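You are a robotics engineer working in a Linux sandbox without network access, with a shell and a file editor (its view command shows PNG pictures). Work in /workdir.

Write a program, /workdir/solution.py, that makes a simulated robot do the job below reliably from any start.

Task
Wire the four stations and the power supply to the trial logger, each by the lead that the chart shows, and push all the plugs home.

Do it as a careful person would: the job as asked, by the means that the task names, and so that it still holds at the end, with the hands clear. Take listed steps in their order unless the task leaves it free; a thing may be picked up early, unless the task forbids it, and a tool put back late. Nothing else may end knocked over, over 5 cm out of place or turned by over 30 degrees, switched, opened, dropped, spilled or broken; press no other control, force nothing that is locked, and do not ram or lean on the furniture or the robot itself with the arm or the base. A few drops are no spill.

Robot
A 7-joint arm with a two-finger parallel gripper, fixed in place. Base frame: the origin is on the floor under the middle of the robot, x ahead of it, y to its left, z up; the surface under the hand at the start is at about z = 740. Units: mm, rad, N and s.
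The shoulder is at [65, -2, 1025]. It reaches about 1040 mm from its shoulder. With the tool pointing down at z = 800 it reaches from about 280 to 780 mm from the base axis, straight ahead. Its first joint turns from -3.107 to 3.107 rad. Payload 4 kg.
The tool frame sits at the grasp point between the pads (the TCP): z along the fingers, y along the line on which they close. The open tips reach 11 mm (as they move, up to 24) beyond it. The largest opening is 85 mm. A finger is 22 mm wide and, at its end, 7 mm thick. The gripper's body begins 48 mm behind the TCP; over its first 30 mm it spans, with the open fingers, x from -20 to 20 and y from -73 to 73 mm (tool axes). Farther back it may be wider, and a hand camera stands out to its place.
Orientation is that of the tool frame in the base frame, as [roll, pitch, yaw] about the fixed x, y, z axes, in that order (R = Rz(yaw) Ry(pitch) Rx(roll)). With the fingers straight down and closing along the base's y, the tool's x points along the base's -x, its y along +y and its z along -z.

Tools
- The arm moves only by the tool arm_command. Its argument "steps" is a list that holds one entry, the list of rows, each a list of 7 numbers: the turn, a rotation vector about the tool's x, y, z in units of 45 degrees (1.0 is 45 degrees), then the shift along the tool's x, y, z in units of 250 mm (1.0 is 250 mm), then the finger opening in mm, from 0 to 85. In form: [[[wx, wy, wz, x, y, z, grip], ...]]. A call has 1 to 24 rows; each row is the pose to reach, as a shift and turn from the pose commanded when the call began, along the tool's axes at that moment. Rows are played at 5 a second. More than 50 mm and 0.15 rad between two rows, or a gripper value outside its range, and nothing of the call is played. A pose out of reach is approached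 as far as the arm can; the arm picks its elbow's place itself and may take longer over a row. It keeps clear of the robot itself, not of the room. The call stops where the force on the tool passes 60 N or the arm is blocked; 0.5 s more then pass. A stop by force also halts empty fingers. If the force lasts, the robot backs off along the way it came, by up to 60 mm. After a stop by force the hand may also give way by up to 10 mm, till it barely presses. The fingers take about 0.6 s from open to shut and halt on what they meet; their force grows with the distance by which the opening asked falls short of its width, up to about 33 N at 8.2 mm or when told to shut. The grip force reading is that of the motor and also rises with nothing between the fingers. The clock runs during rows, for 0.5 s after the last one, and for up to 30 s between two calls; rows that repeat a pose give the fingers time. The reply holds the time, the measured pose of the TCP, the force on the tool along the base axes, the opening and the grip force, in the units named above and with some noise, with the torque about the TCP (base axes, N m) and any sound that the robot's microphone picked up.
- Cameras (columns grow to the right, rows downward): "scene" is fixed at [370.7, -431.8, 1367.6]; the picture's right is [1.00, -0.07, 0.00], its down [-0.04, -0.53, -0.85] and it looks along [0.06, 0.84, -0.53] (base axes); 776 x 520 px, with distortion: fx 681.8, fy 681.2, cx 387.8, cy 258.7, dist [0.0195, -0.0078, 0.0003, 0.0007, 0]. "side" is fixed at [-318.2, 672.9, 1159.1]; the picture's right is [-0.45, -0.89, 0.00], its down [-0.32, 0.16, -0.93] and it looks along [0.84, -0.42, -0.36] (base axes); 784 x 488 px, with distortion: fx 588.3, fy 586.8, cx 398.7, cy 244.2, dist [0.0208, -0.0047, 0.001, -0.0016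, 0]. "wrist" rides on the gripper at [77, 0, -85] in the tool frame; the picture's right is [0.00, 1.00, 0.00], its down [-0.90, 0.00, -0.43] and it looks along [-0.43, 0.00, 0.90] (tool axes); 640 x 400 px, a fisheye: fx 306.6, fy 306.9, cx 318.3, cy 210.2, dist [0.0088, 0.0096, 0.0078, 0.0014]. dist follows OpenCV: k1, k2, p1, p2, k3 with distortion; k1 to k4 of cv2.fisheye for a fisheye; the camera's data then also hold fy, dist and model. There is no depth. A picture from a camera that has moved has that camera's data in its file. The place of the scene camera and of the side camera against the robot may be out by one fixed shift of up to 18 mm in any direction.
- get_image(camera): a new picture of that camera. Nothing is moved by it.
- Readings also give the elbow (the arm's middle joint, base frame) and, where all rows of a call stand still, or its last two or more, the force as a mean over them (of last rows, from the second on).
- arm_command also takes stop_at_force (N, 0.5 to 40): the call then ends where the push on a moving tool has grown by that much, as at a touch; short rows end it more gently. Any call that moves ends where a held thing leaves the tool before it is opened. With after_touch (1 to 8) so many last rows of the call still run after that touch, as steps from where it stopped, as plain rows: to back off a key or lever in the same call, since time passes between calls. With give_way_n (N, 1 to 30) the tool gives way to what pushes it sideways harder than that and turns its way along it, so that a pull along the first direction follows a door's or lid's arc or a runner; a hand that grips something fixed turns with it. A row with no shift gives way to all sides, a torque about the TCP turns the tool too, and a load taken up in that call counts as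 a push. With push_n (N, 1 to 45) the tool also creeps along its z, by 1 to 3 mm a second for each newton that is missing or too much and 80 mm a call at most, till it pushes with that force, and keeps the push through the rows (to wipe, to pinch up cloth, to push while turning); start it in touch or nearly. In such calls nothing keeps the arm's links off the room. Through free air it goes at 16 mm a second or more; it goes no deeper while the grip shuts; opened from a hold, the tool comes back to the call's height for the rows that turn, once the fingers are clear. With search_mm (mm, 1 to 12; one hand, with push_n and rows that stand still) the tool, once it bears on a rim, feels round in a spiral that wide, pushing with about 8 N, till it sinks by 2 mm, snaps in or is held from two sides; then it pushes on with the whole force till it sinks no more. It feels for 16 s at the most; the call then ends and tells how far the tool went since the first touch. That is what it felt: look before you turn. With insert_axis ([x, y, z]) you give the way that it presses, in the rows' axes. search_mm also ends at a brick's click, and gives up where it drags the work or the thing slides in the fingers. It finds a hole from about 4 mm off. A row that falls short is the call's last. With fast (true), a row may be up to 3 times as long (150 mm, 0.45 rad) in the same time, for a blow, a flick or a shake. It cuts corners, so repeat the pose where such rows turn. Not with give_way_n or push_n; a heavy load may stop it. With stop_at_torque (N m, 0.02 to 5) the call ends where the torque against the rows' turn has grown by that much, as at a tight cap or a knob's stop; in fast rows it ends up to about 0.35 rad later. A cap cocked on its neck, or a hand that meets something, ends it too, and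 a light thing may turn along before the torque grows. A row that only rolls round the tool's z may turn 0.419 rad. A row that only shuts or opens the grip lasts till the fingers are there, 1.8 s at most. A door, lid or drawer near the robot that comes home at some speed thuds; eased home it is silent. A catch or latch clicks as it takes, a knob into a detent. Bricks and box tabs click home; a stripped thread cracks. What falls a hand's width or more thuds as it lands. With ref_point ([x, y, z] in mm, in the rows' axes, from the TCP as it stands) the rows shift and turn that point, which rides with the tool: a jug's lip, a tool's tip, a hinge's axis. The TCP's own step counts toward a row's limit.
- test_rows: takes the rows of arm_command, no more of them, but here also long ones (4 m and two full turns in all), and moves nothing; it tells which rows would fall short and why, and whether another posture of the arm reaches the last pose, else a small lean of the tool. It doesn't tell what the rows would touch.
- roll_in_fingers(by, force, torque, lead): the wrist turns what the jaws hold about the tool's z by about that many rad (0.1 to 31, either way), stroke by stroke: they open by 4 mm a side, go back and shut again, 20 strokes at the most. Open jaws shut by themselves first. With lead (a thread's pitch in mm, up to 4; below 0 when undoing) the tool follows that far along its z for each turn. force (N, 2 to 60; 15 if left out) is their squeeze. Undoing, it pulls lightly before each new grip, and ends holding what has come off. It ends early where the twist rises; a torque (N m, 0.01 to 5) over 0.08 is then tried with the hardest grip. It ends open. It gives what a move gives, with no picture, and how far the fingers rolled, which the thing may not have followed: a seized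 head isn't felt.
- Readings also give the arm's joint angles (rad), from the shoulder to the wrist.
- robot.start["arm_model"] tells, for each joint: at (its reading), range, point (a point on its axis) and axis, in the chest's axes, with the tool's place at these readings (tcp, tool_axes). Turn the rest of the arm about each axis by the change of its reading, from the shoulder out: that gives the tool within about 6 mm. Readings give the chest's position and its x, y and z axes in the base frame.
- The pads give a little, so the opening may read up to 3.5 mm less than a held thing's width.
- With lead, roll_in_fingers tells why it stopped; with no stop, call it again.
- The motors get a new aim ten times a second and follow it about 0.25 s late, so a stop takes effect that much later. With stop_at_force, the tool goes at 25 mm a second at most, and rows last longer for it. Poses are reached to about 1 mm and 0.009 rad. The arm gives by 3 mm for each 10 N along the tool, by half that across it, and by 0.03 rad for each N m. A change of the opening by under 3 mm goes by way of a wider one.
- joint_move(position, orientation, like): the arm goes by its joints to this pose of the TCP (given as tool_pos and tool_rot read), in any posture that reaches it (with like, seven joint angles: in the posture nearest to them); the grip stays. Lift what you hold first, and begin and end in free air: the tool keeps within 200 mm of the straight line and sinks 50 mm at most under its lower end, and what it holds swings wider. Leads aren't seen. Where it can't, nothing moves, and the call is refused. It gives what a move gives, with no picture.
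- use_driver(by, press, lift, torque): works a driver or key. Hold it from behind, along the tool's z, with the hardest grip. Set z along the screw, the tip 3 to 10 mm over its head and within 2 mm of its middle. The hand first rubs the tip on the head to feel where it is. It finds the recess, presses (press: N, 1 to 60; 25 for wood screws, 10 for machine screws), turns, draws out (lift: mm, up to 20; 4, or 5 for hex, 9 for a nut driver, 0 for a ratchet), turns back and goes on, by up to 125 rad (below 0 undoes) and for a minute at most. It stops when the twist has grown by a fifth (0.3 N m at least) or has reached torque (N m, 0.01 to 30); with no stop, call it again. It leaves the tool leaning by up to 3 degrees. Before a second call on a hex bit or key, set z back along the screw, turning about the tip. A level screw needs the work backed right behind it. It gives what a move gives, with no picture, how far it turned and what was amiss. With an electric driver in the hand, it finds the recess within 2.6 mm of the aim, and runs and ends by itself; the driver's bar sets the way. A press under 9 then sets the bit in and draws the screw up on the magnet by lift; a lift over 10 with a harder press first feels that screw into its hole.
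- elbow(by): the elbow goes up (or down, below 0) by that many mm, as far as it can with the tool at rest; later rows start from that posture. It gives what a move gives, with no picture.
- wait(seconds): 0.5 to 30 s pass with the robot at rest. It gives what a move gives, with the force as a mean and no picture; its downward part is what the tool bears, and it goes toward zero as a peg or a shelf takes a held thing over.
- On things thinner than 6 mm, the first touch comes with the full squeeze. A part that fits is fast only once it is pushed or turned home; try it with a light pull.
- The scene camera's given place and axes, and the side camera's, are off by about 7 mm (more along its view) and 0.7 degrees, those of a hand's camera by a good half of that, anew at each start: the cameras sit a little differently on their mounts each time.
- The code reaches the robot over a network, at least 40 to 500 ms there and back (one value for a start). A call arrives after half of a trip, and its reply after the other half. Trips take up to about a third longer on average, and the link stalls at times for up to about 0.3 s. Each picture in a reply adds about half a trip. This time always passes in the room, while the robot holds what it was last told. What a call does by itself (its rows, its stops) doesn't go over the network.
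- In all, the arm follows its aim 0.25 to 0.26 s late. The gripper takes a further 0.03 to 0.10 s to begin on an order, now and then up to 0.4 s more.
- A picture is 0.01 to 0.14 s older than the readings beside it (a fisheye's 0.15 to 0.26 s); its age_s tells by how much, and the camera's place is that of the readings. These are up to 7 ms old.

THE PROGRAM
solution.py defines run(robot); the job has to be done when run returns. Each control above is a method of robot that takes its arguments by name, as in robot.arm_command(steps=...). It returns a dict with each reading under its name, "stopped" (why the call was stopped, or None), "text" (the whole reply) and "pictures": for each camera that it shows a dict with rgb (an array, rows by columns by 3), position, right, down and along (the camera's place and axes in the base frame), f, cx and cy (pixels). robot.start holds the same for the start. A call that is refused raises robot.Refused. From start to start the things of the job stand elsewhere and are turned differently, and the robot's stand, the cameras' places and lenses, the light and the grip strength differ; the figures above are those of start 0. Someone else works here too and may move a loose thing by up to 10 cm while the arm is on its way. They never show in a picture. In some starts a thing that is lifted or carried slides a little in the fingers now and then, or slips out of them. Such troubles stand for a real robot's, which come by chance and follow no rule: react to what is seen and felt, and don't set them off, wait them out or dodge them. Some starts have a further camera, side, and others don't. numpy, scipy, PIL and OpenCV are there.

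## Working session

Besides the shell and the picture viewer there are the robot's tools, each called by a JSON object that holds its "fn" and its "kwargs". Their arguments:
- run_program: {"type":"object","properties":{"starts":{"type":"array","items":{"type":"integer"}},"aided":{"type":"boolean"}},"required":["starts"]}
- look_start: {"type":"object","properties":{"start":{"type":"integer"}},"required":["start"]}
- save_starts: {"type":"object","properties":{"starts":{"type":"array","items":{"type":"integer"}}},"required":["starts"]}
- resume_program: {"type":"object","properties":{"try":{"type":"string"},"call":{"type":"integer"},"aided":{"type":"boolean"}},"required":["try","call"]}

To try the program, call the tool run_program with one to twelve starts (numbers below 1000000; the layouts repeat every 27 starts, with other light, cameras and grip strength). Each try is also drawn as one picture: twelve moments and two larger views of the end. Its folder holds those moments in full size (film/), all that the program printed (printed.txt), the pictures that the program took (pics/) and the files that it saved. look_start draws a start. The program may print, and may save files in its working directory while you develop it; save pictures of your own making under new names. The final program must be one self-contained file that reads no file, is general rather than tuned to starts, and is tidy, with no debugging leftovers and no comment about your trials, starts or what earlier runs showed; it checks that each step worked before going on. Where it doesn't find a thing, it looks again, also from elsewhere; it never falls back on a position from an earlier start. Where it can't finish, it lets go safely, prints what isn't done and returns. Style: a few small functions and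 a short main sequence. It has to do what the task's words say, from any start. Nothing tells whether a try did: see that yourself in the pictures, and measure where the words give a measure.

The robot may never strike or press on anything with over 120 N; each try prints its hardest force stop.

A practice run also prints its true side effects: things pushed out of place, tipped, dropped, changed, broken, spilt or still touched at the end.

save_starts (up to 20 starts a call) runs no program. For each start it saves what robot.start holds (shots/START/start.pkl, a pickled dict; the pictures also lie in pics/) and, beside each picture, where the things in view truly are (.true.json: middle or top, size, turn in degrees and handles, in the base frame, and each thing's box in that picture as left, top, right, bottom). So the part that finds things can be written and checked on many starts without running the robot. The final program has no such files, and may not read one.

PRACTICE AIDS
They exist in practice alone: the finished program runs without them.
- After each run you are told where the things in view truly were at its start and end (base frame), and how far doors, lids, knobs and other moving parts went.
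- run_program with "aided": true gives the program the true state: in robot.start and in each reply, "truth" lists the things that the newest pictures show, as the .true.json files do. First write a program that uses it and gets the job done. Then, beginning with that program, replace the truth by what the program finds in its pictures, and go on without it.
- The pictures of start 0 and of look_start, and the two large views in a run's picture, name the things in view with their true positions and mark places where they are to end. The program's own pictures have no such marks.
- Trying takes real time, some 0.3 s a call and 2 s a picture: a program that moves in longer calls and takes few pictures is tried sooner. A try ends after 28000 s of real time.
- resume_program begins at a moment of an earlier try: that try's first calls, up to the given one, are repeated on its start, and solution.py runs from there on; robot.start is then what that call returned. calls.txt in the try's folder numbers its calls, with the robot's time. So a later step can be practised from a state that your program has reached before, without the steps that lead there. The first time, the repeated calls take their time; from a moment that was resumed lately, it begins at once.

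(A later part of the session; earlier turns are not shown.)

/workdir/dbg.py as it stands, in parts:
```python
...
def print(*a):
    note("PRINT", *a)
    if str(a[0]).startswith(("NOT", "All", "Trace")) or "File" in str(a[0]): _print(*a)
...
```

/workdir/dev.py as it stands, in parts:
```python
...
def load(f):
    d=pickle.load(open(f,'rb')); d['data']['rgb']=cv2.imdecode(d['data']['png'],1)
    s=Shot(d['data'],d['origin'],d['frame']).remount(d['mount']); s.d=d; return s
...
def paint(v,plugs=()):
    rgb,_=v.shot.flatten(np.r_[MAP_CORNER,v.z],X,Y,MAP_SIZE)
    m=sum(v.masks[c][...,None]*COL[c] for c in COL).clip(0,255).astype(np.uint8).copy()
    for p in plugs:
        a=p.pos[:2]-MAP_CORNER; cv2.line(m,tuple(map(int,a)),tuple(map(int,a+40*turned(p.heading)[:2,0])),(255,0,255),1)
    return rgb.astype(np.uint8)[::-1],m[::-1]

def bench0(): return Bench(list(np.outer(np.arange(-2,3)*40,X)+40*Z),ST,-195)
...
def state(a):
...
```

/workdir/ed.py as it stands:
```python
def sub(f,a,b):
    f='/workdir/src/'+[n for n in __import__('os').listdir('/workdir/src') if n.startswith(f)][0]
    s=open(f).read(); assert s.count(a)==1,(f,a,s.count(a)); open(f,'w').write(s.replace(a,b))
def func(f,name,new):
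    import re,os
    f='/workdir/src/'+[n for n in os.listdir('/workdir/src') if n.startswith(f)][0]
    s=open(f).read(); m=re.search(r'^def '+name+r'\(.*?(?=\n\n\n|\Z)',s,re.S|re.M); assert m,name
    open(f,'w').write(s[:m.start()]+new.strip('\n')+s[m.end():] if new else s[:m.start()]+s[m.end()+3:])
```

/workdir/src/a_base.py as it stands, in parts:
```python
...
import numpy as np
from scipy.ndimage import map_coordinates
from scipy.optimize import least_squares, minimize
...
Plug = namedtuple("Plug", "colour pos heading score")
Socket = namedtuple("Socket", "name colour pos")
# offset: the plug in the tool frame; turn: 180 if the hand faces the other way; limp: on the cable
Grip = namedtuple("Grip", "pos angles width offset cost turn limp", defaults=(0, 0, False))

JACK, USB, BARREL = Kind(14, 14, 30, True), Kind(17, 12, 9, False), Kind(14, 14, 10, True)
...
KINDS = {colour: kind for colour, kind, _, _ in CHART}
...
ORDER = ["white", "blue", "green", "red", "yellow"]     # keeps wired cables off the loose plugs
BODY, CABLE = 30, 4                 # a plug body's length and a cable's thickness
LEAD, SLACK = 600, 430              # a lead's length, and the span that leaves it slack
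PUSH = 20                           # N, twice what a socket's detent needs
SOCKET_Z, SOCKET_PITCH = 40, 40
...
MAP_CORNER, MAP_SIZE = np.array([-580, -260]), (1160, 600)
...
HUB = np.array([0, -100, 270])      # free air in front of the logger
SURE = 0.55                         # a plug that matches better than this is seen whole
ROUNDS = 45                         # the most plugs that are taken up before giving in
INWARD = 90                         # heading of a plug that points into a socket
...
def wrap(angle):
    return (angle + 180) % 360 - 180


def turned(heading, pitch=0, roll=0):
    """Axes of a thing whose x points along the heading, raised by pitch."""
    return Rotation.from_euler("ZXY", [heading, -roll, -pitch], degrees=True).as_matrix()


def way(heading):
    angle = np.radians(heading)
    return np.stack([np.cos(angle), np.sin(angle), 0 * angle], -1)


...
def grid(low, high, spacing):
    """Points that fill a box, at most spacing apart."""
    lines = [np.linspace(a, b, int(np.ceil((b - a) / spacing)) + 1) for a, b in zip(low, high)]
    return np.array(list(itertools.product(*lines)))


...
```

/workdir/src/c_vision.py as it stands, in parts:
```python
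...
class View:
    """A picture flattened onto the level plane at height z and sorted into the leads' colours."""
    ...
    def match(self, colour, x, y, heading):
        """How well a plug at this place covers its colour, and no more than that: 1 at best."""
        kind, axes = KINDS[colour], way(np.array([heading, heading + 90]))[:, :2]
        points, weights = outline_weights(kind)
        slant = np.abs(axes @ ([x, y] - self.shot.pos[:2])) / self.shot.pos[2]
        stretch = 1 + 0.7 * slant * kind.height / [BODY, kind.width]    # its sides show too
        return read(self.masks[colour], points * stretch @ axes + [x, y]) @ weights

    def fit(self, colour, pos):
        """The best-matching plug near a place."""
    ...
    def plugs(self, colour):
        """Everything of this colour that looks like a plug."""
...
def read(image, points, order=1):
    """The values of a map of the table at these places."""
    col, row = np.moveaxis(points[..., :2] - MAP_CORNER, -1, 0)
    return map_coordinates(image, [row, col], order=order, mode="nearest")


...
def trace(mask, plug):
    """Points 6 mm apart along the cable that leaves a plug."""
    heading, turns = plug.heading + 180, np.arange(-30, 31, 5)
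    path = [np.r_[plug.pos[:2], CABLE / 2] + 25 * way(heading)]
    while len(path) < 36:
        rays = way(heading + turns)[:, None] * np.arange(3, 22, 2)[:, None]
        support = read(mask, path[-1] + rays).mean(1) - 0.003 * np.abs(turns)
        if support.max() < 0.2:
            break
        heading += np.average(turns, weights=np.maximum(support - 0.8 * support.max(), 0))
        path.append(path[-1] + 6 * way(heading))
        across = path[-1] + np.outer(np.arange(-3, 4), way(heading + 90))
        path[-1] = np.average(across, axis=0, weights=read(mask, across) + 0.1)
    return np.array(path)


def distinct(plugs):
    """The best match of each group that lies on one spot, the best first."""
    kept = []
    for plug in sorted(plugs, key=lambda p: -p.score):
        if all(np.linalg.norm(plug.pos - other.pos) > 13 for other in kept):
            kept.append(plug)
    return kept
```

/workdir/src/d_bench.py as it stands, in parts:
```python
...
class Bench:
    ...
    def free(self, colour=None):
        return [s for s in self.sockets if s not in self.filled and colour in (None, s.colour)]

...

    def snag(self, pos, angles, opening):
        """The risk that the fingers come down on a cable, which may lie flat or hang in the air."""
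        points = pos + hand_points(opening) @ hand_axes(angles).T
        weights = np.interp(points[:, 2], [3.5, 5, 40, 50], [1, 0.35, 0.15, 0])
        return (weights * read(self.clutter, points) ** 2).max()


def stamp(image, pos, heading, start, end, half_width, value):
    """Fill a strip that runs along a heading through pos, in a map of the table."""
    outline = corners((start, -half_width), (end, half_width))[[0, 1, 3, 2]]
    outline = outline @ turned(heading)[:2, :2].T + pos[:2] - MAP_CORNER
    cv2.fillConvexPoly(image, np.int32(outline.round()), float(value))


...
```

View /workdir/view/a.png

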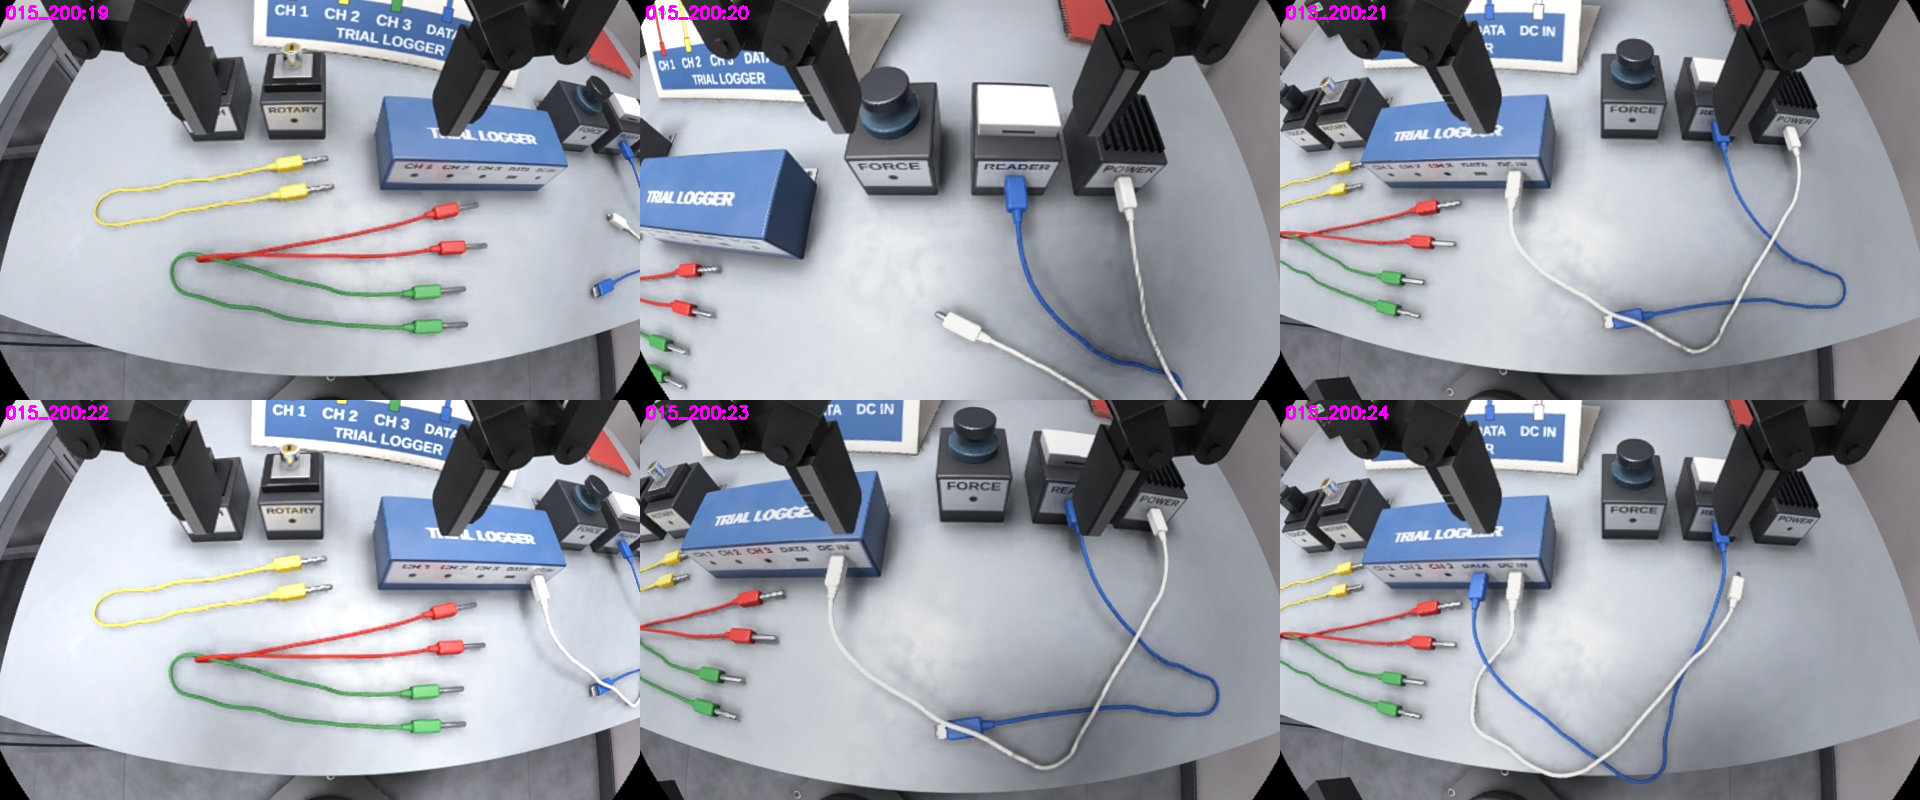

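```bash
cd /workdir; rm -rf src_v2; cp -r src src_v2; cat > /tmp/e1.py <<'EOF'
import sys; sys.path.insert(0,'/workdir')
from ed import *
sub('a','''# offset: the plug in the tool frame; turn: 180 if the hand faces the other way; limp: on the cable
Grip = namedtuple("Grip", "pos angles width offset cost turn limp", defaults=(0, 0, False))
''','''# offset: the plug in the tool frame; turn: 180 if the hand faces the other way; limp: on the cable;
# draw: how far the plug must be drawn back to come out from under wired leads
Grip = namedtuple("Grip", "pos angles width offset cost turn limp draw", defaults=(0, 0, False, 0))
''')
sub('a','''SURE = 0.55 ''','''HIDDEN = 0.4                        # the score of a plug known only by its cable
SURE = 0.55 ''')
sub('a','from scipy.ndimage','from scipy.interpolate import interp1d\nfrom scipy.ndimage')
sub('d','''    def snag(self, pos''','''    def overlaid(self, plug):
        """How far behind a plug's middle wired leads lie across it or its cable."""
        kind, cable = KINDS[plug.colour], trace(self.cables[plug.colour], plug)
        known = np.r_[-50, TAIL + 6 * np.arange(len(cable))]
        lengths = np.arange(-BODY / 2 - kind.pin, known[-1], 1.5)
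        spine = interp1d(known, np.vstack([plug.pos + 50 * way(plug.heading), cable]), axis=0)(lengths)
        beside_pin = np.outer(lengths < -BODY / 2, way(plug.heading + 90)) * (kind.width / 2 + 1)
        cover = [read(self.cables[colour], spine + side * beside_pin)
                 for colour in {s.colour for s in self.filled} - {plug.colour} for side in (1, -1)]
        return lengths[np.max([0 * lengths, *cover], axis=0) > 0.7]

    def snag(self, pos''')
sub('a','''BODY, CABLE = 30, 4                 # a plug body's length and a cable's thickness
''','''BODY, CABLE = 30, 4                 # a plug body's length and a cable's thickness
TAIL = 25                           # the cable begins this far behind a plug's middle
''')
sub('c','+ 25 * way(heading)]','+ TAIL * way(heading)]')
sub('c','''def distinct(plugs):''','''def cable_end(mask, socket):
    """The plug that must lie hidden where the cable from this socket is last seen, if it ends anywhere."""
    seen, brush = np.uint8(mask > 0.7), cv2.getStructuringElement(cv2.MORPH_ELLIPSE, (7, 7))
    bridged, reached = cv2.dilate(seen, brush, iterations=3), np.zeros_like(seen)
    stamp(reached, socket.pos, INWARD, -85, 0, 40, 1)
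    distance = np.zeros(seen.shape)
    for _ in range(LEAD // 3):
        distance += 3 * (1 - reached)
        reached = cv2.dilate(reached, brush) & bridged
    spots = np.argwhere(seen & reached)[:, ::-1] + MAP_CORNER
    distance = distance[(seen & reached) > 0]
    if len(spots):
        end, farthest = spots[distance.argmax()], distance.max()
        last = [spots[(np.abs(farthest - distance - back) < 10) & (np.linalg.norm(spots - end, axis=1) < 70)]
                for back in (30, 55)]
        if all(map(len, last)):
            near, far = (points.mean(0) for points in last)
            heading = np.degrees(np.arctan2(*(near - far)[::-1]))
            yield Plug(socket.colour, np.r_[near, KINDS[socket.colour].height / 2] + TAIL * way(heading),
                       heading, HIDDEN)


def distinct(plugs):''')
EOF
python3 /tmp/e1.py; cat > t13.py <<'EOF'
from dev import *
from multiprocessing import Pool
def one(f):
    R,k=re.match(r'runs/(\d+_start\d+)/b(\d+)',f).groups(); a=R.replace('start','')+':'+k
    arm,b,p=state(a); out=[]
    for c in KINDS:
        S=[s for s in b.filled if s.colour==c]; L=[q for q in b.loose if q.colour==c and q.score>.6]
        if len(S)==1 and L:
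            t=time.time(); e=next(cable_end(b.cables[c],S[0]),None)
            out.append((a,c,None if e is None else (round(np.linalg.norm(e.pos-L[0].pos)),round(wrap(e.heading-L[0].heading))),time.time()-t))
    o=b.overlaid(p)
    return out,(a,p.colour,o)
import re
F=sorted(glob.glob('runs/01[57]*/b0*.pkl'))
with Pool(8) as P: R=P.map(one,F)
A=[x for r in R for x in r[0]]
print(len(A),np.mean([x[3] for x in A]))
bad=[x for x in A if x[2] is None or x[2][0]>25 or abs(x[2][1])>35]
print(len(bad),[(x[0],x[1][0],x[2]) for x in bad])
print(np.percentile([x[2][0] for x in A if x[2]],[50,80]),np.percentile([abs(x[2][1]) for x in A if x[2]],[50,80]))
print(len(R))
for _,(a,c,o) in R:
    if len(o) and o.min()<70: print(a,c[0],[ (int(g[0]),int(g[-1])) for g in np.split(o,np.where(np.diff(o)>4)[0]+1)],end='; ')
EOF
nproc; python3 t13.py
```

```text
2
247 2.188688444222516
93 [('015_200:029', 'g', (257, 120)), ('015_200:030', 'g', (257, 120)), ('015_200:034', 'g', (264, 133)), ('015_200:039', 'g', (261, 126)), ('015_200:043', 'g', (258, 126)), ('015_200:044', 'g', (255, 122)), ('015_200:047', 'g', None), ('015_200:070', 'r', (26, -13)), ('015_200:073', 'r', (25, 90)), ('015_200:074', 'r', (24, 92)), ('015_200:077', 'r', (25, 90)), ('015_200:087', 'w', (318, 180)), ('015_201:022', 'b', (222, 159)), ('015_201:028', 'g', (177, -143)), ('015_201:031', 'r', (263, -166)), ('015_201:031', 'g', (119, -166)), ('015_201:032', 'r', (263, -165)), ('015_201:032', 'g', (119, -166)), ('015_201:035', 'r', (262, -176)), ('015_201:035', 'g', (113, -158)), ('015_201:038', 'r', (262, -168)), ('015_201:038', 'g', (174, 154)), ('015_201:042', 'r', (260, -156)), ('015_201:043', 'r', (259, -156)), ('015_201:047', 'r', (212, -131)), ('015_201:051', 'r', (216, -133)), ('015_201:052', 'r', (214, -129)),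 ('015_201:056', 'r', (219, -133)), ('015_207:016', 'w', (268, -178)), ('015_207:019', 'w', (266, -171)), ('015_207:022', 'w', (158, -3)), ('015_207:023', 'w', (160, -2)), ('015_207:026', 'w', (233, 105)), ('015_207:038', 'r', (78, 23)), ('015_208:016', 'w', (220, 104)), ('015_208:036', 'g', None), ('015_208:042', 'y', (259, 128)), ('015_208:042', 'g', None), ('015_208:045', 'y', (240, 53)), ('015_208:048', 'y', (239, 51)), ('015_208:051', 'y', (233, 44)), ('015_210:016', 'w', (252, 170)), ('015_210:047', 'g', (16, 42)), ('015_210:086', 'y', (229, 122)), ('015_215:019', 'b', (152, 113)), ('015_219:032', 'g', (265, 160)), ('015_221:023', 'b', (179, 170)), ('015_223:028', 'g', None), ('017_244:016', 'w', (240, 145)), ('017_244:019', 'b', (165, 171)), ('017_244:019', 'w', (233, 115)), ('017_244:022', 'b', (226, 146)), ('017_244:034', 'r', (26, -3)), ('017_249:034', 'r', (261, -151)), ('017_249:034', 'g', None), ('017_249:037', 'g', (249, 180)), ('017_249:040', 'r', (192, -91)), ('017_249:041', 'r', (194, -91)), ('017_249:041', 'g', None), ('017_249:047', 'r', (173, -56)), ('017_249:058', 'y', (139, -128)), ('017_250:022', 'b', (250, 143)), ('017_250:028', 'g', None), ('017_254:035', 'g', (252, 126)), ('017_254:036', 'g', (252, 127)), ('017_254:039', 'g', None), ('017_254:059', 'r', (135, -152)), ('017_255:034', 'r', (263, -170)), ('017_255:037', 'r', (260, -168)), ('017_255:038', 'r', (204, 31)), ('017_255:041', 'r', (263, -168)), ('017_255:042', 'r', (263, -166)), ('017_255:045', 'r', (263, -168)), ('017_256:022', 'b', (226, 157)), ('017_256:023', 'b', (223, 138)), ('017_256:026', 'b', None), ('017_257:022', 'b', (243, 143)), ('017_259:022', 'b', (191, 138)), ('017_259:028', 'g', (265, 142)), ('017_260:022', 'b', (202, 102)), ('017_262:019', 'b', (218, 137)), ('017_262:025',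 'g', None), ('017_262:031', 'y', (250, 148)), ('017_262:031', 'g', None), ('017_262:039', 'y', (249, 146)), ('017_262:047', 'y', (248, 144)), ('017_264:017', 'w', (243, -178)), ('017_264:020', 'w', (240, 151)), ('017_264:023', 'w', (251, 159)), ('017_264:026', 'w', (251, 149)), ('017_264:027', 'w', (253, 166)), ('017_265:023', 'b', (153, 107)), ('017_265:029', 'g', None)]
[ 16.  223.6] [  2.  131.4]
325
015_200:023 b [(-22, -18), (-7, 0), (115, 118)]; 015_200:043 g [(-15, -15)]; 015_200:060 r [(69, 72)]; 015_201:022 b [(27, 28)]; 015_201:028 r [(-1, 0)]; 015_201:031 r [(58, 63)]; 015_201:032 r [(-45, -42), (58, 63)]; 015_201:035 g [(-25, -22), (-18, -16)]; 015_201:042 r [(-16, -16), (66, 66)]; 015_201:043 r [(57, 57)]; 015_201:047 r [(-34, -30), (-19, -16)]; 015_201:051 r [(-30, -16)]; 015_201:052 r [(-37, -16)]; 015_208:022 b [(55, 55)]; 015_208:023 b [(54, 54)]; 015_208:026 b [(1, 3)]; 015_208:027 b [(-4, -3)]; 015_208:030 b [(-24, -24)]; 015_208:033 b [(22, 24), (178, 181)]; 015_210:016 b [(66, 67)]; 015_210:022 b [(-24, -16), (106, 109)]; 015_210:055 r [(-45, -16), (-7, -7), (9, 12)]; 015_210:056 r [(-45, -15), (4, 7)]; 015_213:019 b [(-24, -22)]; 015_219:032 g [(-15, -15)]; 017_244:019 w [(21, 24)]; 017_244:034 r [(61, 63)]; 017_249:034 g [(-3, -1)]; 017_249:037 g [(-22, -16)]; 017_249:044 g [(27, 28)]; 017_254:022 b [(4, 10), (117, 118)]; 017_254:023 b [(-16, -16), (1, 6), (115, 117)]; 017_255:022 b [(-15, -15)]; 017_255:025 b [(24, 27), (184, 189)]; 017_255:037 g [(28, 33)]; 017_255:038 g [(19, 24)]; 017_255:054 y [(52, 60), (99, 100)]; 017_256:032 g [(-45, -45)]; 017_257:022 b [(-19, -19)]; 017_257:025 g [(-15, -15)]; 017_257:028 g [(-21, -21)]; 017_260:034 r [(-45, -43)]; 017_264:020 w [(-25, -25), (-16, -16)]; 017_264:026 w [(-25, -25)]; 017_264:044 r [(-19, -16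), (24, 24)]; 017_264:056 y [(-4, -3), (162, 165)]; 
```

```bash
cd /workdir; cat > t14.py <<'EOF'
from dev import *
ims=[]
for k,names in ((20,'POWER,DATA,READER'),(21,'POWER,DATA,READER'),(23,'POWER,DATA,READER,FORCE'),(48,'*'),(49,'*'),(51,'*')):
    s=load(f'runs/017_start262/s{k:03d}.pkl'); b=bench0()
    b.filled={q for q in b.sockets if q.name in names.split(',') or names=='*' and q.name!='DC IN'}
    v=View(s,b,3); b2=bench0(); b2.filled={q for q in b.filled if q.colour=='white'}; v2=View(s,b2,3)
    p=v.fit('white',np.array([40,-20])); p2=v2.fit('white',np.array([40,-20])); print(k,s.pos,p,p2,[round(q.score,2) for q in v2.plugs('white')])
    e=next(cable_end(v.masks['white'],b.sockets[8]),None); print('   ',e)
    rgb,m=paint(v,[p]); _,m2=paint(v2,[p2]); c=lambda a:cv2.resize(a[290:470,520:780],None,fx=1.2,fy=1.2)
    ims.append(np.vstack([c(rgb),c(m),c(m2)]))
cv2.imwrite('view/a.png',np.hstack(ims)[...,::-1])
EOF
python3 t14.py
```

```text
20 [ 169.4 -149.8  311.7] Plug(colour='white', pos=array([ 58.2, -25.5,   7. ]), heading=np.float64(147.0506722902261), score=np.float64(0.3470404582606449)) Plug(colour='white', pos=array([ 54.7, -23.2,   7. ]), heading=np.float64(147.74861217978543), score=np.float64(0.3737921055087976)) []
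    Plug(colour='white', pos=array([ 43.4, -15.7,   7. ]), heading=np.float64(147.95929349535254), score=0.4)
21 [-172.2 -142.9  316.3] Plug(colour='white', pos=array([ 36. , -14.3,   7. ]), heading=np.float64(121.68362753794429), score=np.float64(0.32817285597643164)) Plug(colour='white', pos=array([ 39.2, -15.5,   7. ]), heading=np.float64(-65.22080697065456), score=np.float64(0.3481821288307407)) [np.float64(0.59), np.float64(0.59)]
    None
23 [ 168.7 -146.7  314.8] Plug(colour='white', pos=array([ 52.5, -24.2,   7. ]), heading=np.float64(150.57939284604947), score=np.float64(0.34252425948016124)) Plug(colour='white', pos=array([ 53.5, -22.6,   7. ]), heading=np.float64(147.40957662414263), score=np.float64(0.3753924569373035)) []
    Plug(colour='white', pos=array([ 46. , -17.4,   7. ]), heading=np.float64(148.14644711851736), score=0.4)
48 [-170.2 -147.   313.1] Plug(colour='white', pos=array([ 37.2, -19.3,   7. ]), heading=np.float64(42.983465174874766), score=np.float64(0.06901701811583272)) Plug(colour='white', pos=array([ 41.4, -21.7,   7. ]), heading=np.float64(91.68417469112012), score=np.float64(0.29296450880045183)) [np.float64(0.44)]
    None
49 [ 167.3 -146.8  312. ] Plug(colour='white', pos=array([ 54.6, -26.1,   7. ]), heading=np.float64(151.7305130998638), score=np.float64(0.3518708954028558)) Plug(colour='white', pos=array([ 54.5, -22.6,   7. ]), heading=np.float64(146.458378507387), score=np.float64(0.39294801326188733)) []
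    Plug(colour='white', pos=array([ 43.3, -15.7,   7. ]), heading=np.float64(148.1678728373382), score=0.4)
51 [  -0.8 -203.3  312.3] Plug(colour='white', pos=array([ 73.5, -32.3,   7. ]), heading=np.float64(142.824031001325), score=np.float64(0.22441575345700543)) Plug(colour='white', pos=array([ 36.8, -14.6,   7. ]), heading=np.float64(114.77261312772794), score=np.float64(0.23831485783850495)) []
    Plug(colour='white', pos=array([ 59.4, -24.2,   7. ]), heading=np.float64(148.35912319540952), score=0.4)
```

View /workdir/view/a.png

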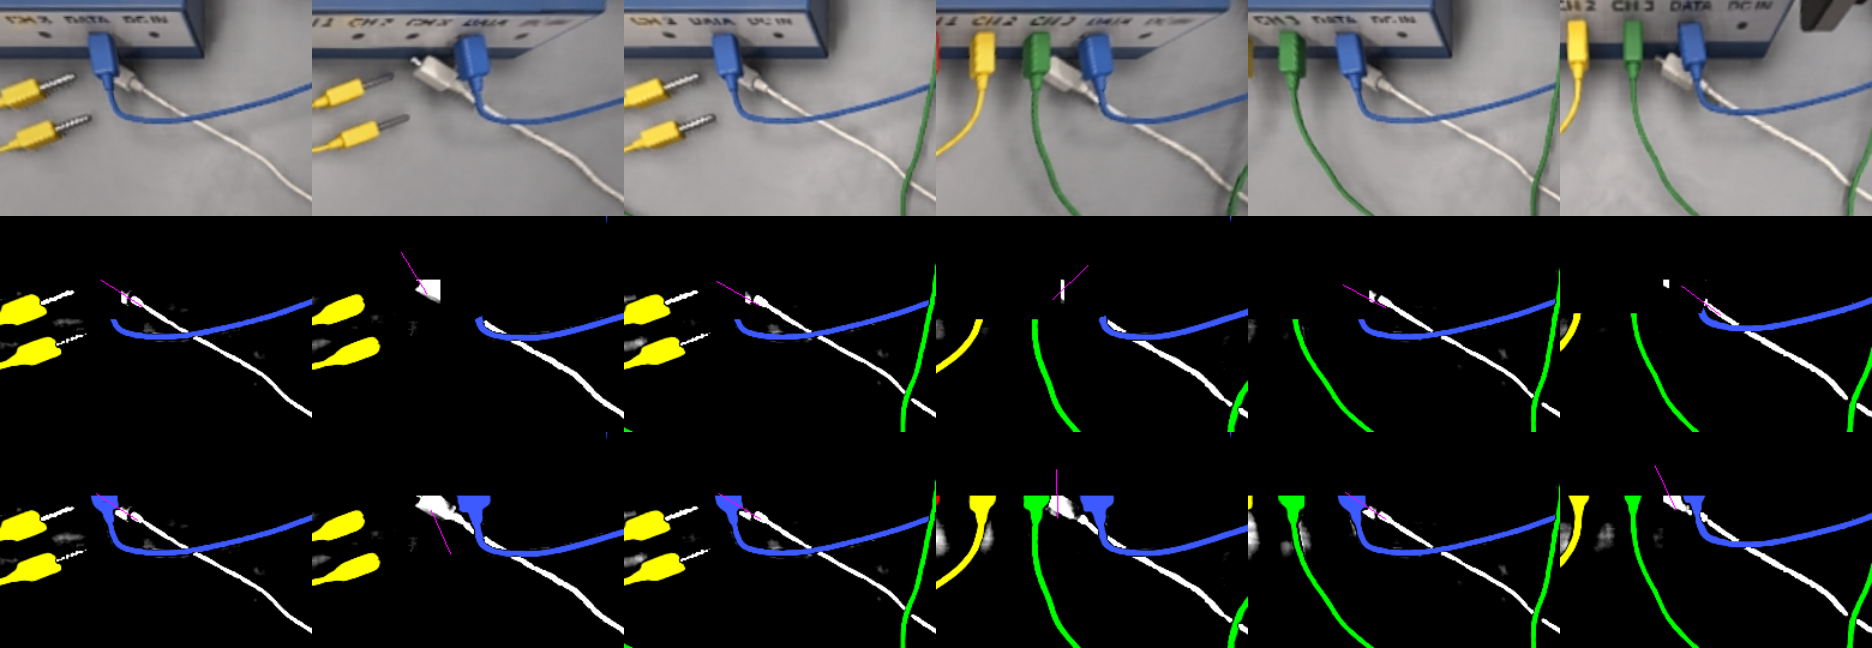

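```bash
cd /workdir; cat > /tmp/e2.py <<'EOF'
import sys; sys.path.insert(0,'/workdir')
from ed import *
func('c','cable_end','''
def cable_ends(mask, colour):
    """Plugs that may lie hidden where a cable is last seen."""
    offsets, found = np.moveaxis(np.indices((101, 101))[::-1], 0, -1) - 50, []
    mask = np.float32(mask > 0.7)
    thick = cv2.dilate(mask, np.ones((3, 3)))
    for heading in range(0, 360, 10):
        along, across = np.moveaxis(offsets @ turned(heading)[:2, :2], -1, 0)
        behind = (along < 0) & (along > -50) & (np.abs(across) < 1)
        beyond = (np.hypot(along, across) < 36) & ((along > 5) | (np.abs(across) > 11))
        fit = cv2.filter2D(thick, -1, behind / behind.sum()) - cv2.filter2D(mask, -1, beyond / 300)
        for row, col in np.argwhere((fit > 0.7) & (fit == cv2.dilate(fit, np.ones((31, 31)))) & (mask > 0)):
            pos = np.r_[MAP_CORNER + (col, row), KINDS[colour].height / 2]
            found.append(Plug(colour, pos, heading, HIDDEN * fit[row, col]))
    return distinct(found)
''')
EOF
python3 /tmp/e2.py; cat > t13.py <<'EOF'
from dev import *
from multiprocessing import Pool
import re
def one(f):
    R,k=re.match(r'runs/(\d+_start\d+)/b(\d+)',f).groups(); a=R.replace('start','')+':'+k
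    arm,b,p=state(a); out=[]
    for c in KINDS:
        S=[s for s in b.filled if s.colour==c]; L=[q for q in b.loose if q.colour==c and q.score>.6]
        if len(S)==1 and L:
            t=time.time(); m=b.cables[c].copy(); stamp(m,L[0].pos,L[0].heading,-10,45,12,0)
            E=[e for e in cable_ends(m,c) if e.pos[1]>b.edge+15 and np.linalg.norm((e.pos-S[0].pos+35*Y)[:2]*[1.3,1])>60]
            ok=[np.linalg.norm(e.pos-L[0].pos)<30 and abs(wrap(e.heading-L[0].heading))<35 for e in E]
            out.append((a,c,ok.index(True) if any(ok) else -1,len(E),time.time()-t,[(int(e.pos[0]),int(e.pos[1]),e.heading,round(float(e.score),2)) for e in E][:2],L[0].pos[:2]))
    return out
F=sorted(glob.glob('runs/01[57]*/b0*.pkl'))[::2]
with Pool(2) as P: R=P.map(one,F)
A=[x for r in R for x in r]
print(len(A),np.mean([x[4] for x in A]),np.mean([x[3] for x in A]),np.unique([x[2] for x in A],return_counts=True))
for x in A:
    if x[2]: print(x[0],x[1],x[2],x[5],x[6])
EOF
python3 t13.py
```

```text
Still running in the background as job /tmp/bash_jobs.1000/8eaca1ec1bfd (pid 5736).
```

```bash
cat /tmp/bash_jobs.1000/8eaca1ec1bfd/stdout /tmp/bash_jobs.1000/8eaca1ec1bfd/stderr; kill -- -$(cat /tmp/bash_jobs.1000/8eaca1ec1bfd/pid); cd /workdir; cat > /tmp/t.py <<'EOF'
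import sys; sys.path.insert(0,'/workdir')
from dev import *
arm,b,p=state('017_262:22'); t=time.time(); print(cable_ends(b.cables['white'],'white'),time.time()-t)
EOF
timeout 200 python3 /tmp/t.py
```

```text
[Plug(colour='white', pos=array([-94., 217.,   7.]), heading=0, score=np.float32(0.4)), Plug(colour='white', pos=array([429.,  34.,   7.]), heading=60, score=np.float32(0.4)), Plug(colour='white', pos=array([-141.,  208.,    7.]), heading=190, score=np.float32(0.4)), Plug(colour='white', pos=array([31., -8.,  7.]), heading=150, score=np.float32(0.39866668)), Plug(colour='white', pos=array([107., -55.,   7.]), heading=150, score=np.float32(0.372)), Plug(colour='white', pos=array([ 72., -33.,   7.]), heading=330, score=np.float32(0.372)), Plug(colour='white', pos=array([331., -63.,   7.]), heading=220, score=np.float32(0.29200003))] 14.350130319595337
```

```bash
cd /workdir; cat > /tmp/e3.py <<'EOF'
import sys; sys.path.insert(0,'/workdir')
from ed import *
func('c','cable_ends','')
sub('a','HIDDEN = 0.4  ','HIDDEN = 0.5  ')
sub('d','''    def overlaid(self, plug):''','''    def hidden(self, colour):
        """The plug that must lie there if its cable runs in under a seated plug and doesn't come out."""
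        mask, poses = cv2.dilate(self.cables[colour], np.ones((3, 3))), [np.zeros((0, 3))]
        for socket in self.filled:
            if socket.colour == colour:
                stamp(mask, socket.pos, INWARD, -110, 0, 25, 0)
            else:
                poses.append(grid((-20, -40, 0), (20, -8, 44), 3) * [1, 1, 8] + np.multiply(socket.pos, [1, 1, 0]))
        poses, lengths = np.vstack(poses), np.arange(-70, 80, 2.5)
        zones = [(1, lengths > TAIL), (0.15, np.abs(lengths) <= BODY / 2), (-0.6, lengths < -TAIL)]
        scores = read(mask, poses[:, None] - lengths[:, None] * way(poses[:, 2:]))
        scores = scores @ sum(weight * zone / zone.sum() for weight, zone in zones)
        if scores.max(initial=0) < 0.65:
            return []
        x, y, heading = poses[scores.argmax()]
        return [Plug(colour, np.array([x, y, KINDS[colour].height / 2]), wrap(heading), HIDDEN)]

    def overlaid(self, plug):''')
EOF
python3 /tmp/e3.py; cat > t13.py <<'EOF'
from dev import *
import re
cv2.setNumThreads(1)
F=sorted(glob.glob('runs/01[57]*/b0*.pkl')); n=0; t=time.time()
for f in F:
    R,k=re.match(r'runs/(\d+_start\d+)/b(\d+)',f).groups(); a=R.replace('start','')+':'+k
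    d=pickle.load(open(f,'rb')); b=bench0(); b.filled={s for s in b.sockets if s.name in [f[0] for f in d['filled']]}
    b.loose=[Plug(*p) for p in d['loose']]; b.cables={c:np.float32(cv2.imdecode(v,0))/255 for c,v in d['cables'].items()}
    for c in KINDS:
        if b.free(c):
            n+=1
            for h in b.hidden(c):
                L=[q for q in b.loose if q.colour==c]; q=min(L,key=lambda q:np.linalg.norm(q.pos-h.pos),default=None)
                print(a,c[0],h.pos[:2],round(h.heading),'|',len(b.free(c)),sum(q.score>SURE for q in L),q and (q.pos[:2],round(q.heading),round(float(q.score),2)))
print(n,(time.time()-t)/n)
EOF
timeout 550 python3 t13.py | sed 's/array//; s/  */ /g'
```

```text
015_200:026 r [ 20. -25.5] 0 | 2 2 (([-36., -27.]), 14, 0.88)
015_200:029 r [ 28.6 -40. ] 0 | 2 2 (([-19. , -43.1]), 107, 0.61)
015_200:030 r [ 22.9 -40. ] 0 | 2 2 (([-19. , -43.1]), 107, 0.61)
015_200:034 r [ 20. -40.] 0 | 2 1 (([-33.9, -50. ]), 111, 0.6)
015_200:035 r [ 20. -40.] 0 | 2 1 (([-33.9, -50. ]), 111, 0.6)
015_200:039 r [ 25.7 -37.1] 0 | 2 1 (([-34.1, -50. ]), 111, 0.59)
015_200:040 r [ 25.7 -37.1] 0 | 2 1 (([-34.1, -50. ]), 111, 0.59)
015_200:043 r [ 20. -40.] 0 | 2 2 (([-34. , -49.6]), 111, 0.59)
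015_200:044 r [ 28.6 -40. ] 0 | 2 2 (([-34. , -49.6]), 111, 0.59)
015_200:050 r [-17.1 -40. ] 47 | 2 2 (([-44.9, -61.7]), 125, 0.66)
015_200:051 r [-20. -31.3] 47 | 2 2 (([-44.9, -61.7]), 125, 0.66)
015_200:060 r [-60. -40.] -31 | 2 2 (([-111.2, -13.2]), 135, 0.85)
015_200:063 r [-60. -34.2] -31 | 1 1 (([-132.8, 10.2]), 149, 0.8)
015_200:064 r [-60. -34.2] -31 | 1 1 (([-132.8, 10.2]), 149, 0.8)
015_200:067 r [-57.1 -37.1] 141 | 1 1 (([-137.2, -38.7]), 170, 0.85)
015_200:070 r [-60. -37.1] 47 | 1 1 (([-107.2, -73.8]), 93, 0.8)
015_200:087 w [ 57.1 -40. ] 70 | 1 1 (([319.9, -1.1]), 68, 0.9)
015_201:022 r [ 20. -31.3] 0 | 2 2 (([-18.7, -35.1]), -7, 0.88)
015_201:025 r [ 20. -40.] -8 | 2 2 (([-19.1, -35.3]), -7, 0.88)
015_201:028 r [ 22.9 -31.3] 0 | 2 2 (([-20.6, -35.2]), -7, 0.79)
015_201:031 r [ 22.9 -40. ] -8 | 1 1 (([-19.1, -34.8]), -8, 0.88)
015_201:031 g [-60. -40.] 164 | 1 1 (([ 33.4, -61.6]), -19, 0.77)
015_201:032 r [ 22.9 -40. ] -8 | 1 1 (([-19.1, -34.8]), -8, 0.88)
015_201:032 g [-65.7 -37.1] 164 | 1 1 (([ 33.4, -61.6]), -19, 0.77)
015_201:035 g [-65.7 -37.1] 164 | 1 1 (([ 28.6, -63.7]), -8, 0.84)
015_201:038 g [-82.9 -40. ] -149 | 1 1 (([ -3.6, -115.4]), 37, 0.81)
015_201:042 r [ 5.7 -10.9] 23 | 1 1 (([-39.6, -27.1]), 31, 0.89)
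015_201:043 r [ 5.7 -10.9] 23 | 1 1 (([-39.6, -27.1]), 31, 0.89)
015_201:047 r [ 0. -40.] 47 | 1 1 (([-23.4, -74.6]), 31, 0.86)
015_201:051 r [ 0. -37.1] 47 | 1 1 (([-22.4, -73.6]), 28, 0.79)
015_201:052 r [ 0. -37.1] 47 | 1 1 (([-22.4, -73.6]), 28, 0.79)
015_201:063 y [-60. -13.8] 70 | 1 1 (([-165.6, 39.5]), 90, 0.85)
015_207:022 w [ 60. -25.5] 0 | 1 1 (([ 8.6, -25.1]), 177, 0.79)
015_207:023 w [ 60. -25.5] 0 | 1 1 (([ 8.6, -25.1]), 177, 0.79)
015_207:041 y [-293.6 29.9] -172 | 2 2 (([-201.2, 42.2]), 8, 0.88)
015_207:044 y [-60. -40.] 70 | 1 1 (([-169.3, 48.1]), 84, 0.87)
015_208:036 y [ 20. -40.] 23 | 2 2 (([-26.6, -65.1]), 20, 0.88)
015_208:039 y [-296.4 27. ] -172 | 2 2 (([-39.1, -31.4]), 21, 0.87)
015_208:042 y [-307.9 38.6] 141 | 1 1 (([-160.3, -10.3]), 16, 0.91)
015_208:045 y [-305. 38.6] 141 | 1 1 (([-160.3, -10.4]), 16, 0.91)
015_208:048 y [-293.6 32.8] 141 | 1 1 (([-160.6, -10.6]), 16, 0.9)
015_208:051 y [-305. 38.6] 141 | 1 1 (([-160.2, -10.8]), 14, 0.84)
015_210:019 w [320. 27.] 94 | 1 1 (([233.4, 53.3]), 153, 0.91)
015_210:034 g [100. -37.1] 70 | 1 1 (([179.7, 33.2]), 36, 0.6)
015_210:039 g [100. -40.] 70 | 1 1 (([179.4, 32.4]), 36, 0.6)
015_210:040 g [100. -40.] 70 | 1 1 (([179.4, 32.4]), 36, 0.6)
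015_210:083 y [-285. 47.4] 141 | 2 2 (([-240.3, 18.3]), 127, 0.88)
015_210:086 y [-100. -40.] 47 | 1 1 (([-224.2, 3.2]), 154, 0.85)
015_213:034 y [-302.1 29.9] -172 | 2 2 (([-201.2, 42.2]), 7, 0.87)
015_213:037 y [-299.3 29.9] -172 | 2 2 (([-201.1, 42. ]), 7, 0.85)
015_213:040 y [-62.9 -31.3] 70 | 1 1 (([-151.3, 75.4]), 73, 0.84)
015_213:041 y [-62.9 -31.3] 70 | 1 1 (([-151.3, 75.4]), 73, 0.84)
015_215:034 y [-290.7 59. ] 164 | 2 2 (([-170.4, 34.6]), -7, 0.9)
015_215:037 y [-287.9 59. ] 164 | 2 2 (([-170.4, 34.5]), -7, 0.91)
015_219:038 y [-285. 27.] -172 | 2 2 (([-233.1, -0.8]), 32, 0.9)
015_219:041 y [-285. 27.] -172 | 2 2 (([-203.9, 39.9]), 18, 0.9)
015_219:044 y [-60. -10.9] 70 | 1 1 (([-202. , 35.7]), 42, 0.86)
015_221:023 b [ 62.9 -40. ] 117 | 1 1 (([ 75.2, -82.2]), 137, 0.88)
015_221:032 r [-20. -34.2] 0 | 2 2 (([-67.5, -36.8]), -4, 0.88)
015_221:035 y [-313.6 27. ] 164 | 2 2 (([-189.6, 0.7]), -9, 0.84)
015_221:038 y [-310.7 27. ] 164 | 2 2 (([-188.6, 0.9]), -10, 0.8)
015_221:041 y [-71.4 -8. ] 94 | 1 1 (([-149.9, 72.5]), 79, 0.85)
015_223:032 r [ -2.9 -40. ] 0 | 2 2 (([-53.1, -42. ]), 4, 0.9)
015_223:044 y [-88.6 -22.5] 117 | 1 1 (([-115.4, 97.7]), 52, 0.86)
015_223:045 y [-85.7 -25.5] 117 | 1 1 (([-115.4, 97.7]), 52, 0.86)
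015_223:049 y [-88.6 -22.5] 117 | 1 1 (([-115.1, 97.4]), 52, 0.86)
015_223:050 y [-85.7 -25.5] 117 | 1 1 (([-115.1, 97.4]), 52, 0.86)
015_223:054 y [-88.6 -22.5] 117 | 1 1 (([-115.6, 97.7]), 52, 0.87)
015_223:055 y [-85.7 -25.5] 117 | 1 1 (([-115.6, 97.7]), 52, 0.87)
015_223:059 y [-88.6 -22.5] 117 | 1 1 (([-115.3, 97.6]), 52, 0.86)
015_223:060 y [-85.7 -25.5] 117 | 1 1 (([-115.3, 97.6]), 52, 0.86)
015_223:064 y [-88.6 -22.5] 117 | 1 1 (([-115.2, 97.3]), 52, 0.86)
015_223:065 y [-85.7 -25.5] 117 | 1 1 (([-115.2, 97.3]), 52, 0.86)
015_223:069 y [-88.6 -22.5] 117 | 1 1 (([-115.1, 97.7]), 52, 0.86)
015_223:070 y [-85.7 -25.5] 117 | 1 1 (([-115.1, 97.7]), 52, 0.86)
015_223:074 y [-88.6 -22.5] 117 | 1 1 (([-115.2, 97.6]), 52, 0.85)
015_223:075 y [-85.7 -25.5] 117 | 1 1 (([-115.2, 97.6]), 52, 0.85)
015_223:079 y [-88.6 -22.5] 117 | 1 1 (([-115.3, 97.6]), 52, 0.86)
015_223:080 y [-85.7 -25.5] 117 | 1 1 (([-115.3, 97.6]), 52, 0.86)
015_223:084 y [-85.7 -28.4] 117 | 1 1 (([-115.2, 97.4]), 52, 0.86)
015_223:085 y [-88.6 -22.5] 117 | 1 1 (([-115.2, 97.4]), 52, 0.86)
015_223:089 y [-85.7 -28.4] 117 | 1 1 (([-115.2, 97.3]), 52, 0.86)
015_223:090 y [-85.7 -25.5] 117 | 1 1 (([-115.2, 97.3]), 52, 0.86)
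015_223:097 y [-91.4 -13.8] 0 | 1 0 (([-104.6, -8.2]), -43, 0.43)
015_223:098 y [-82.9 -8. ] 141 | 1 0 (([-104.6, -8.2]), -43, 0.43)
017_244:031 r [ -8.6 -34.2] 94 | 2 2 (([-30.2, -58.2]), 101, 0.85)
017_244:034 r [-20. -19.6] 94 | 1 1 (([-17.1, -61.3]), 88, 0.73)
017_244:034 y [-313.6 53.2] 164 | 2 2 (([-194.6, 28.2]), -8, 0.85)
017_244:037 y [-310.7 53.2] 164 | 2 2 (([-194.6, 28.4]), -8, 0.84)
017_244:040 y [-65.7 -40. ] 70 | 1 1 (([-144.4, 70.6]), 70, 0.85)
017_244:044 y [-77.1 -37.1] 94 | 1 1 (([-226.1, -4.2]), 101, 0.84)
017_249:025 r [ 20. -19.6] 0 | 2 2 (([-32. , -25.1]), -2, 0.88)
017_249:028 r [ 20. -22.5] 0 | 2 2 (([-31.8, -25. ]), -3, 0.87)
017_249:031 r [ 20. -37.1] -8 | 2 2 (([-31.8, -25.1]), -3, 0.88)
017_249:034 r [ 22.9 -34.2] -8 | 1 1 (([-34.9, -27.1]), 8, 0.81)
017_249:037 r [ 22.9 -13.8] -8 | 1 1 (([-26.2, -10.3]), 0, 0.55)
017_249:040 r [ 22.9 -16.7] -8 | 1 1 (([-18.8, -8.7]), -4, 0.74)
017_249:041 r [ 22.9 -16.7] -8 | 1 1 (([-18.8, -8.7]), -4, 0.74)
017_249:047 r [ 25.7 -13.8] 23 | 1 1 (([-171.3, -58.5]), 90, 0.91)
017_249:054 y [-60. -16.7] 70 | 1 1 (([-143.4, 92.9]), 73, 0.86)
017_250:032 r [ -2.9 -40. ] 0 | 2 2 (([-52.4, -41.3]), 4, 0.89)
017_250:044 y [-88.6 -22.5] 117 | 1 1 (([-115.3, 97.7]), 51, 0.86)
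017_250:045 y [-85.7 -25.5] 117 | 1 1 (([-115.3, 97.7]), 51, 0.86)
017_250:048 y [-88.6 -31.3] 94 | 1 1 (([-201.7, -54.5]), 76, 0.86)
017_254:029 r [ 20. -25.5] 0 | 2 2 (([-36.3, -26.6]), 14, 0.87)
017_254:035 r [ 20. -40.] 0 | 2 2 (([-21.1, -43.7]), 112, 0.63)
017_254:036 r [ 28.6 -40. ] 0 | 2 2 (([-21.1, -43.7]), 112, 0.63)
017_254:042 r [-11.4 -22.5] 47 | 2 2 (([-43.7, -58.4]), 127, 0.67)
017_254:043 r [-11.4 -22.5] 47 | 2 2 (([-43.7, -58.4]), 127, 0.67)
017_254:055 r [-60. -37.1] -31 | 1 1 (([-123.3, -0.1]), 150, 0.81)
017_254:056 r [-60. -37.1] -31 | 1 1 (([-123.3, -0.1]), 150, 0.81)
017_254:059 r [-34.3 -40. ] 117 | 1 1 (([-135.5, -36.5]), 168, 0.86)
017_255:019 b [ 60. -31.3] 70 | 2 2 (([ 54.7, -66.2]), 173, 0.86)
017_255:028 r [ 20. -40.] -8 | 2 2 (([-19.1, -35.3]), -6, 0.86)
017_255:031 r [ 20. -40.] -8 | 2 2 (([-18.7, -35.4]), -6, 0.87)
017_255:031 g [ 45.7 -25.5] 94 | 1 1 (([ 53.5, -55. ]), 78, 0.59)
017_255:034 r [ 22.9 -40. ] -8 | 1 1 (([-19.8, -35.7]), -8, 0.87)
017_255:034 g [ 45.7 -40. ] 94 | 1 1 (([ 52.4, -54.6]), 79, 0.59)
017_255:037 r [ 22.9 -40. ] -8 | 1 1 (([-22.1, -35.5]), -9, 0.8)
017_255:037 g [ 45.7 -40. ] 94 | 1 1 (([ 54.8, -43.8]), 80, 0.74)
017_255:038 r [ 22.9 -40. ] -8 | 1 1 (([-22.1, -35.5]), -9, 0.8)
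017_255:038 g [ 45.7 -40. ] 94 | 1 1 (([ 54.8, -43.8]), 80, 0.74)
017_255:041 r [ 22.9 -40. ] -8 | 1 1 (([-19.9, -36.3]), -10, 0.88)
017_255:042 r [ 22.9 -40. ] -8 | 1 1 (([-19.9, -36.3]), -10, 0.88)
017_255:054 y [-325. 50.3] -31 | 1 1 (([-211.4, -71.1]), -16, 0.81)
017_256:035 r [-20. -28.4] 0 | 2 2 (([-66.5, -28.7]), -3, 0.89)
017_256:038 y [-290.7 27. ] 0 | 2 2 (([-205.9, -1.3]), -24, 0.89)
017_256:041 y [-287.9 27. ] 164 | 2 2 (([-204.3, -2.2]), -26, 0.8)
017_256:044 y [-71.4 -8. ] 94 | 1 1 (([-154.3, 69.7]), 69, 0.86)
017_256:048 y [-74.3 -40. ] 94 | 1 1 (([-222. , -4.4]), 80, 0.85)
017_257:040 y [-71.4 -10.9] 94 | 1 1 (([-167.9, 48.3]), 88, 0.85)
017_259:034 y [-307.9 56.1] 164 | 2 2 (([-185.9, 29.9]), -9, 0.91)
017_259:037 y [-307.9 56.1] 164 | 2 2 (([-185.9, 29.9]), -9, 0.91)
017_259:040 y [-62.9 -31.3] 70 | 1 1 (([-138.9, 76.5]), 69, 0.86)
017_260:028 g [ 20. -37.1] 23 | 1 1 (([-28.1, -53.4]), 28, 0.9)
017_260:031 r [ 48.6 -40. ] 70 | 2 2 (([ 33.5, -79.6]), 61, 0.9)
017_260:034 y [-285. 38.6] -172 | 2 2 (([-203.8, 42. ]), 2, 0.9)
017_260:037 y [-285. 38.6] -172 | 2 2 (([-203.8, 41.5]), 2, 0.89)
017_260:040 y [-60. -40.] 70 | 1 1 (([-169.6, 48.2]), 83, 0.86)
017_262:019 y [ 20. -40.] 23 | 2 2 (([-26. , -64.3]), 20, 0.87)
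017_262:019 w [42.9 -8. ] 141 | 1 1 (([ 78.1, -34.4]), 132, 0.89)
017_262:022 y [ 20. -40.] 23 | 2 2 (([-25.4, -64.3]), 20, 0.87)
017_262:025 y [ 20. -40.] 23 | 2 2 (([-25.9, -64.3]), 20, 0.87)
017_262:025 w [42.9 -8. ] 141 | 1 0 None
017_262:028 y [-296.4 27. ] -172 | 2 2 (([-35.4, -29.9]), 21, 0.87)
017_262:028 w [42.9 -8. ] 141 | 1 0 None
017_262:031 y [-319.3 32.8] 141 | 1 1 (([-170.8, -14.2]), 19, 0.91)
017_262:031 w [42.9 -8. ] 141 | 1 0 None
017_262:039 y [-319.3 32.8] 141 | 1 1 (([-170.8, -14. ]), 19, 0.9)
017_262:039 w [ 45.7 -10.9] 141 | 1 0 None
017_262:047 y [-319.3 32.8] 141 | 1 1 (([-171.1, -14.4]), 18, 0.81)
017_262:047 w [ 51.4 -13.8] 141 | 1 0 None
017_264:023 w [291.4 27. ] 141 | 1 1 (([322.2, -11.7]), 156, 0.62)
017_264:040 r [ 22.9 -37.1] 94 | 2 2 (([ 15.2, -48.1]), 102, 0.64)
017_265:035 y [-307.9 35.7] -8 | 2 2 (([-157.6, 28. ]), -1, 0.9)
017_265:038 y [-307.9 35.7] -8 | 2 2 (([-157.8, 27.5]), -2, 0.9)
909 0.15013770642715973
```

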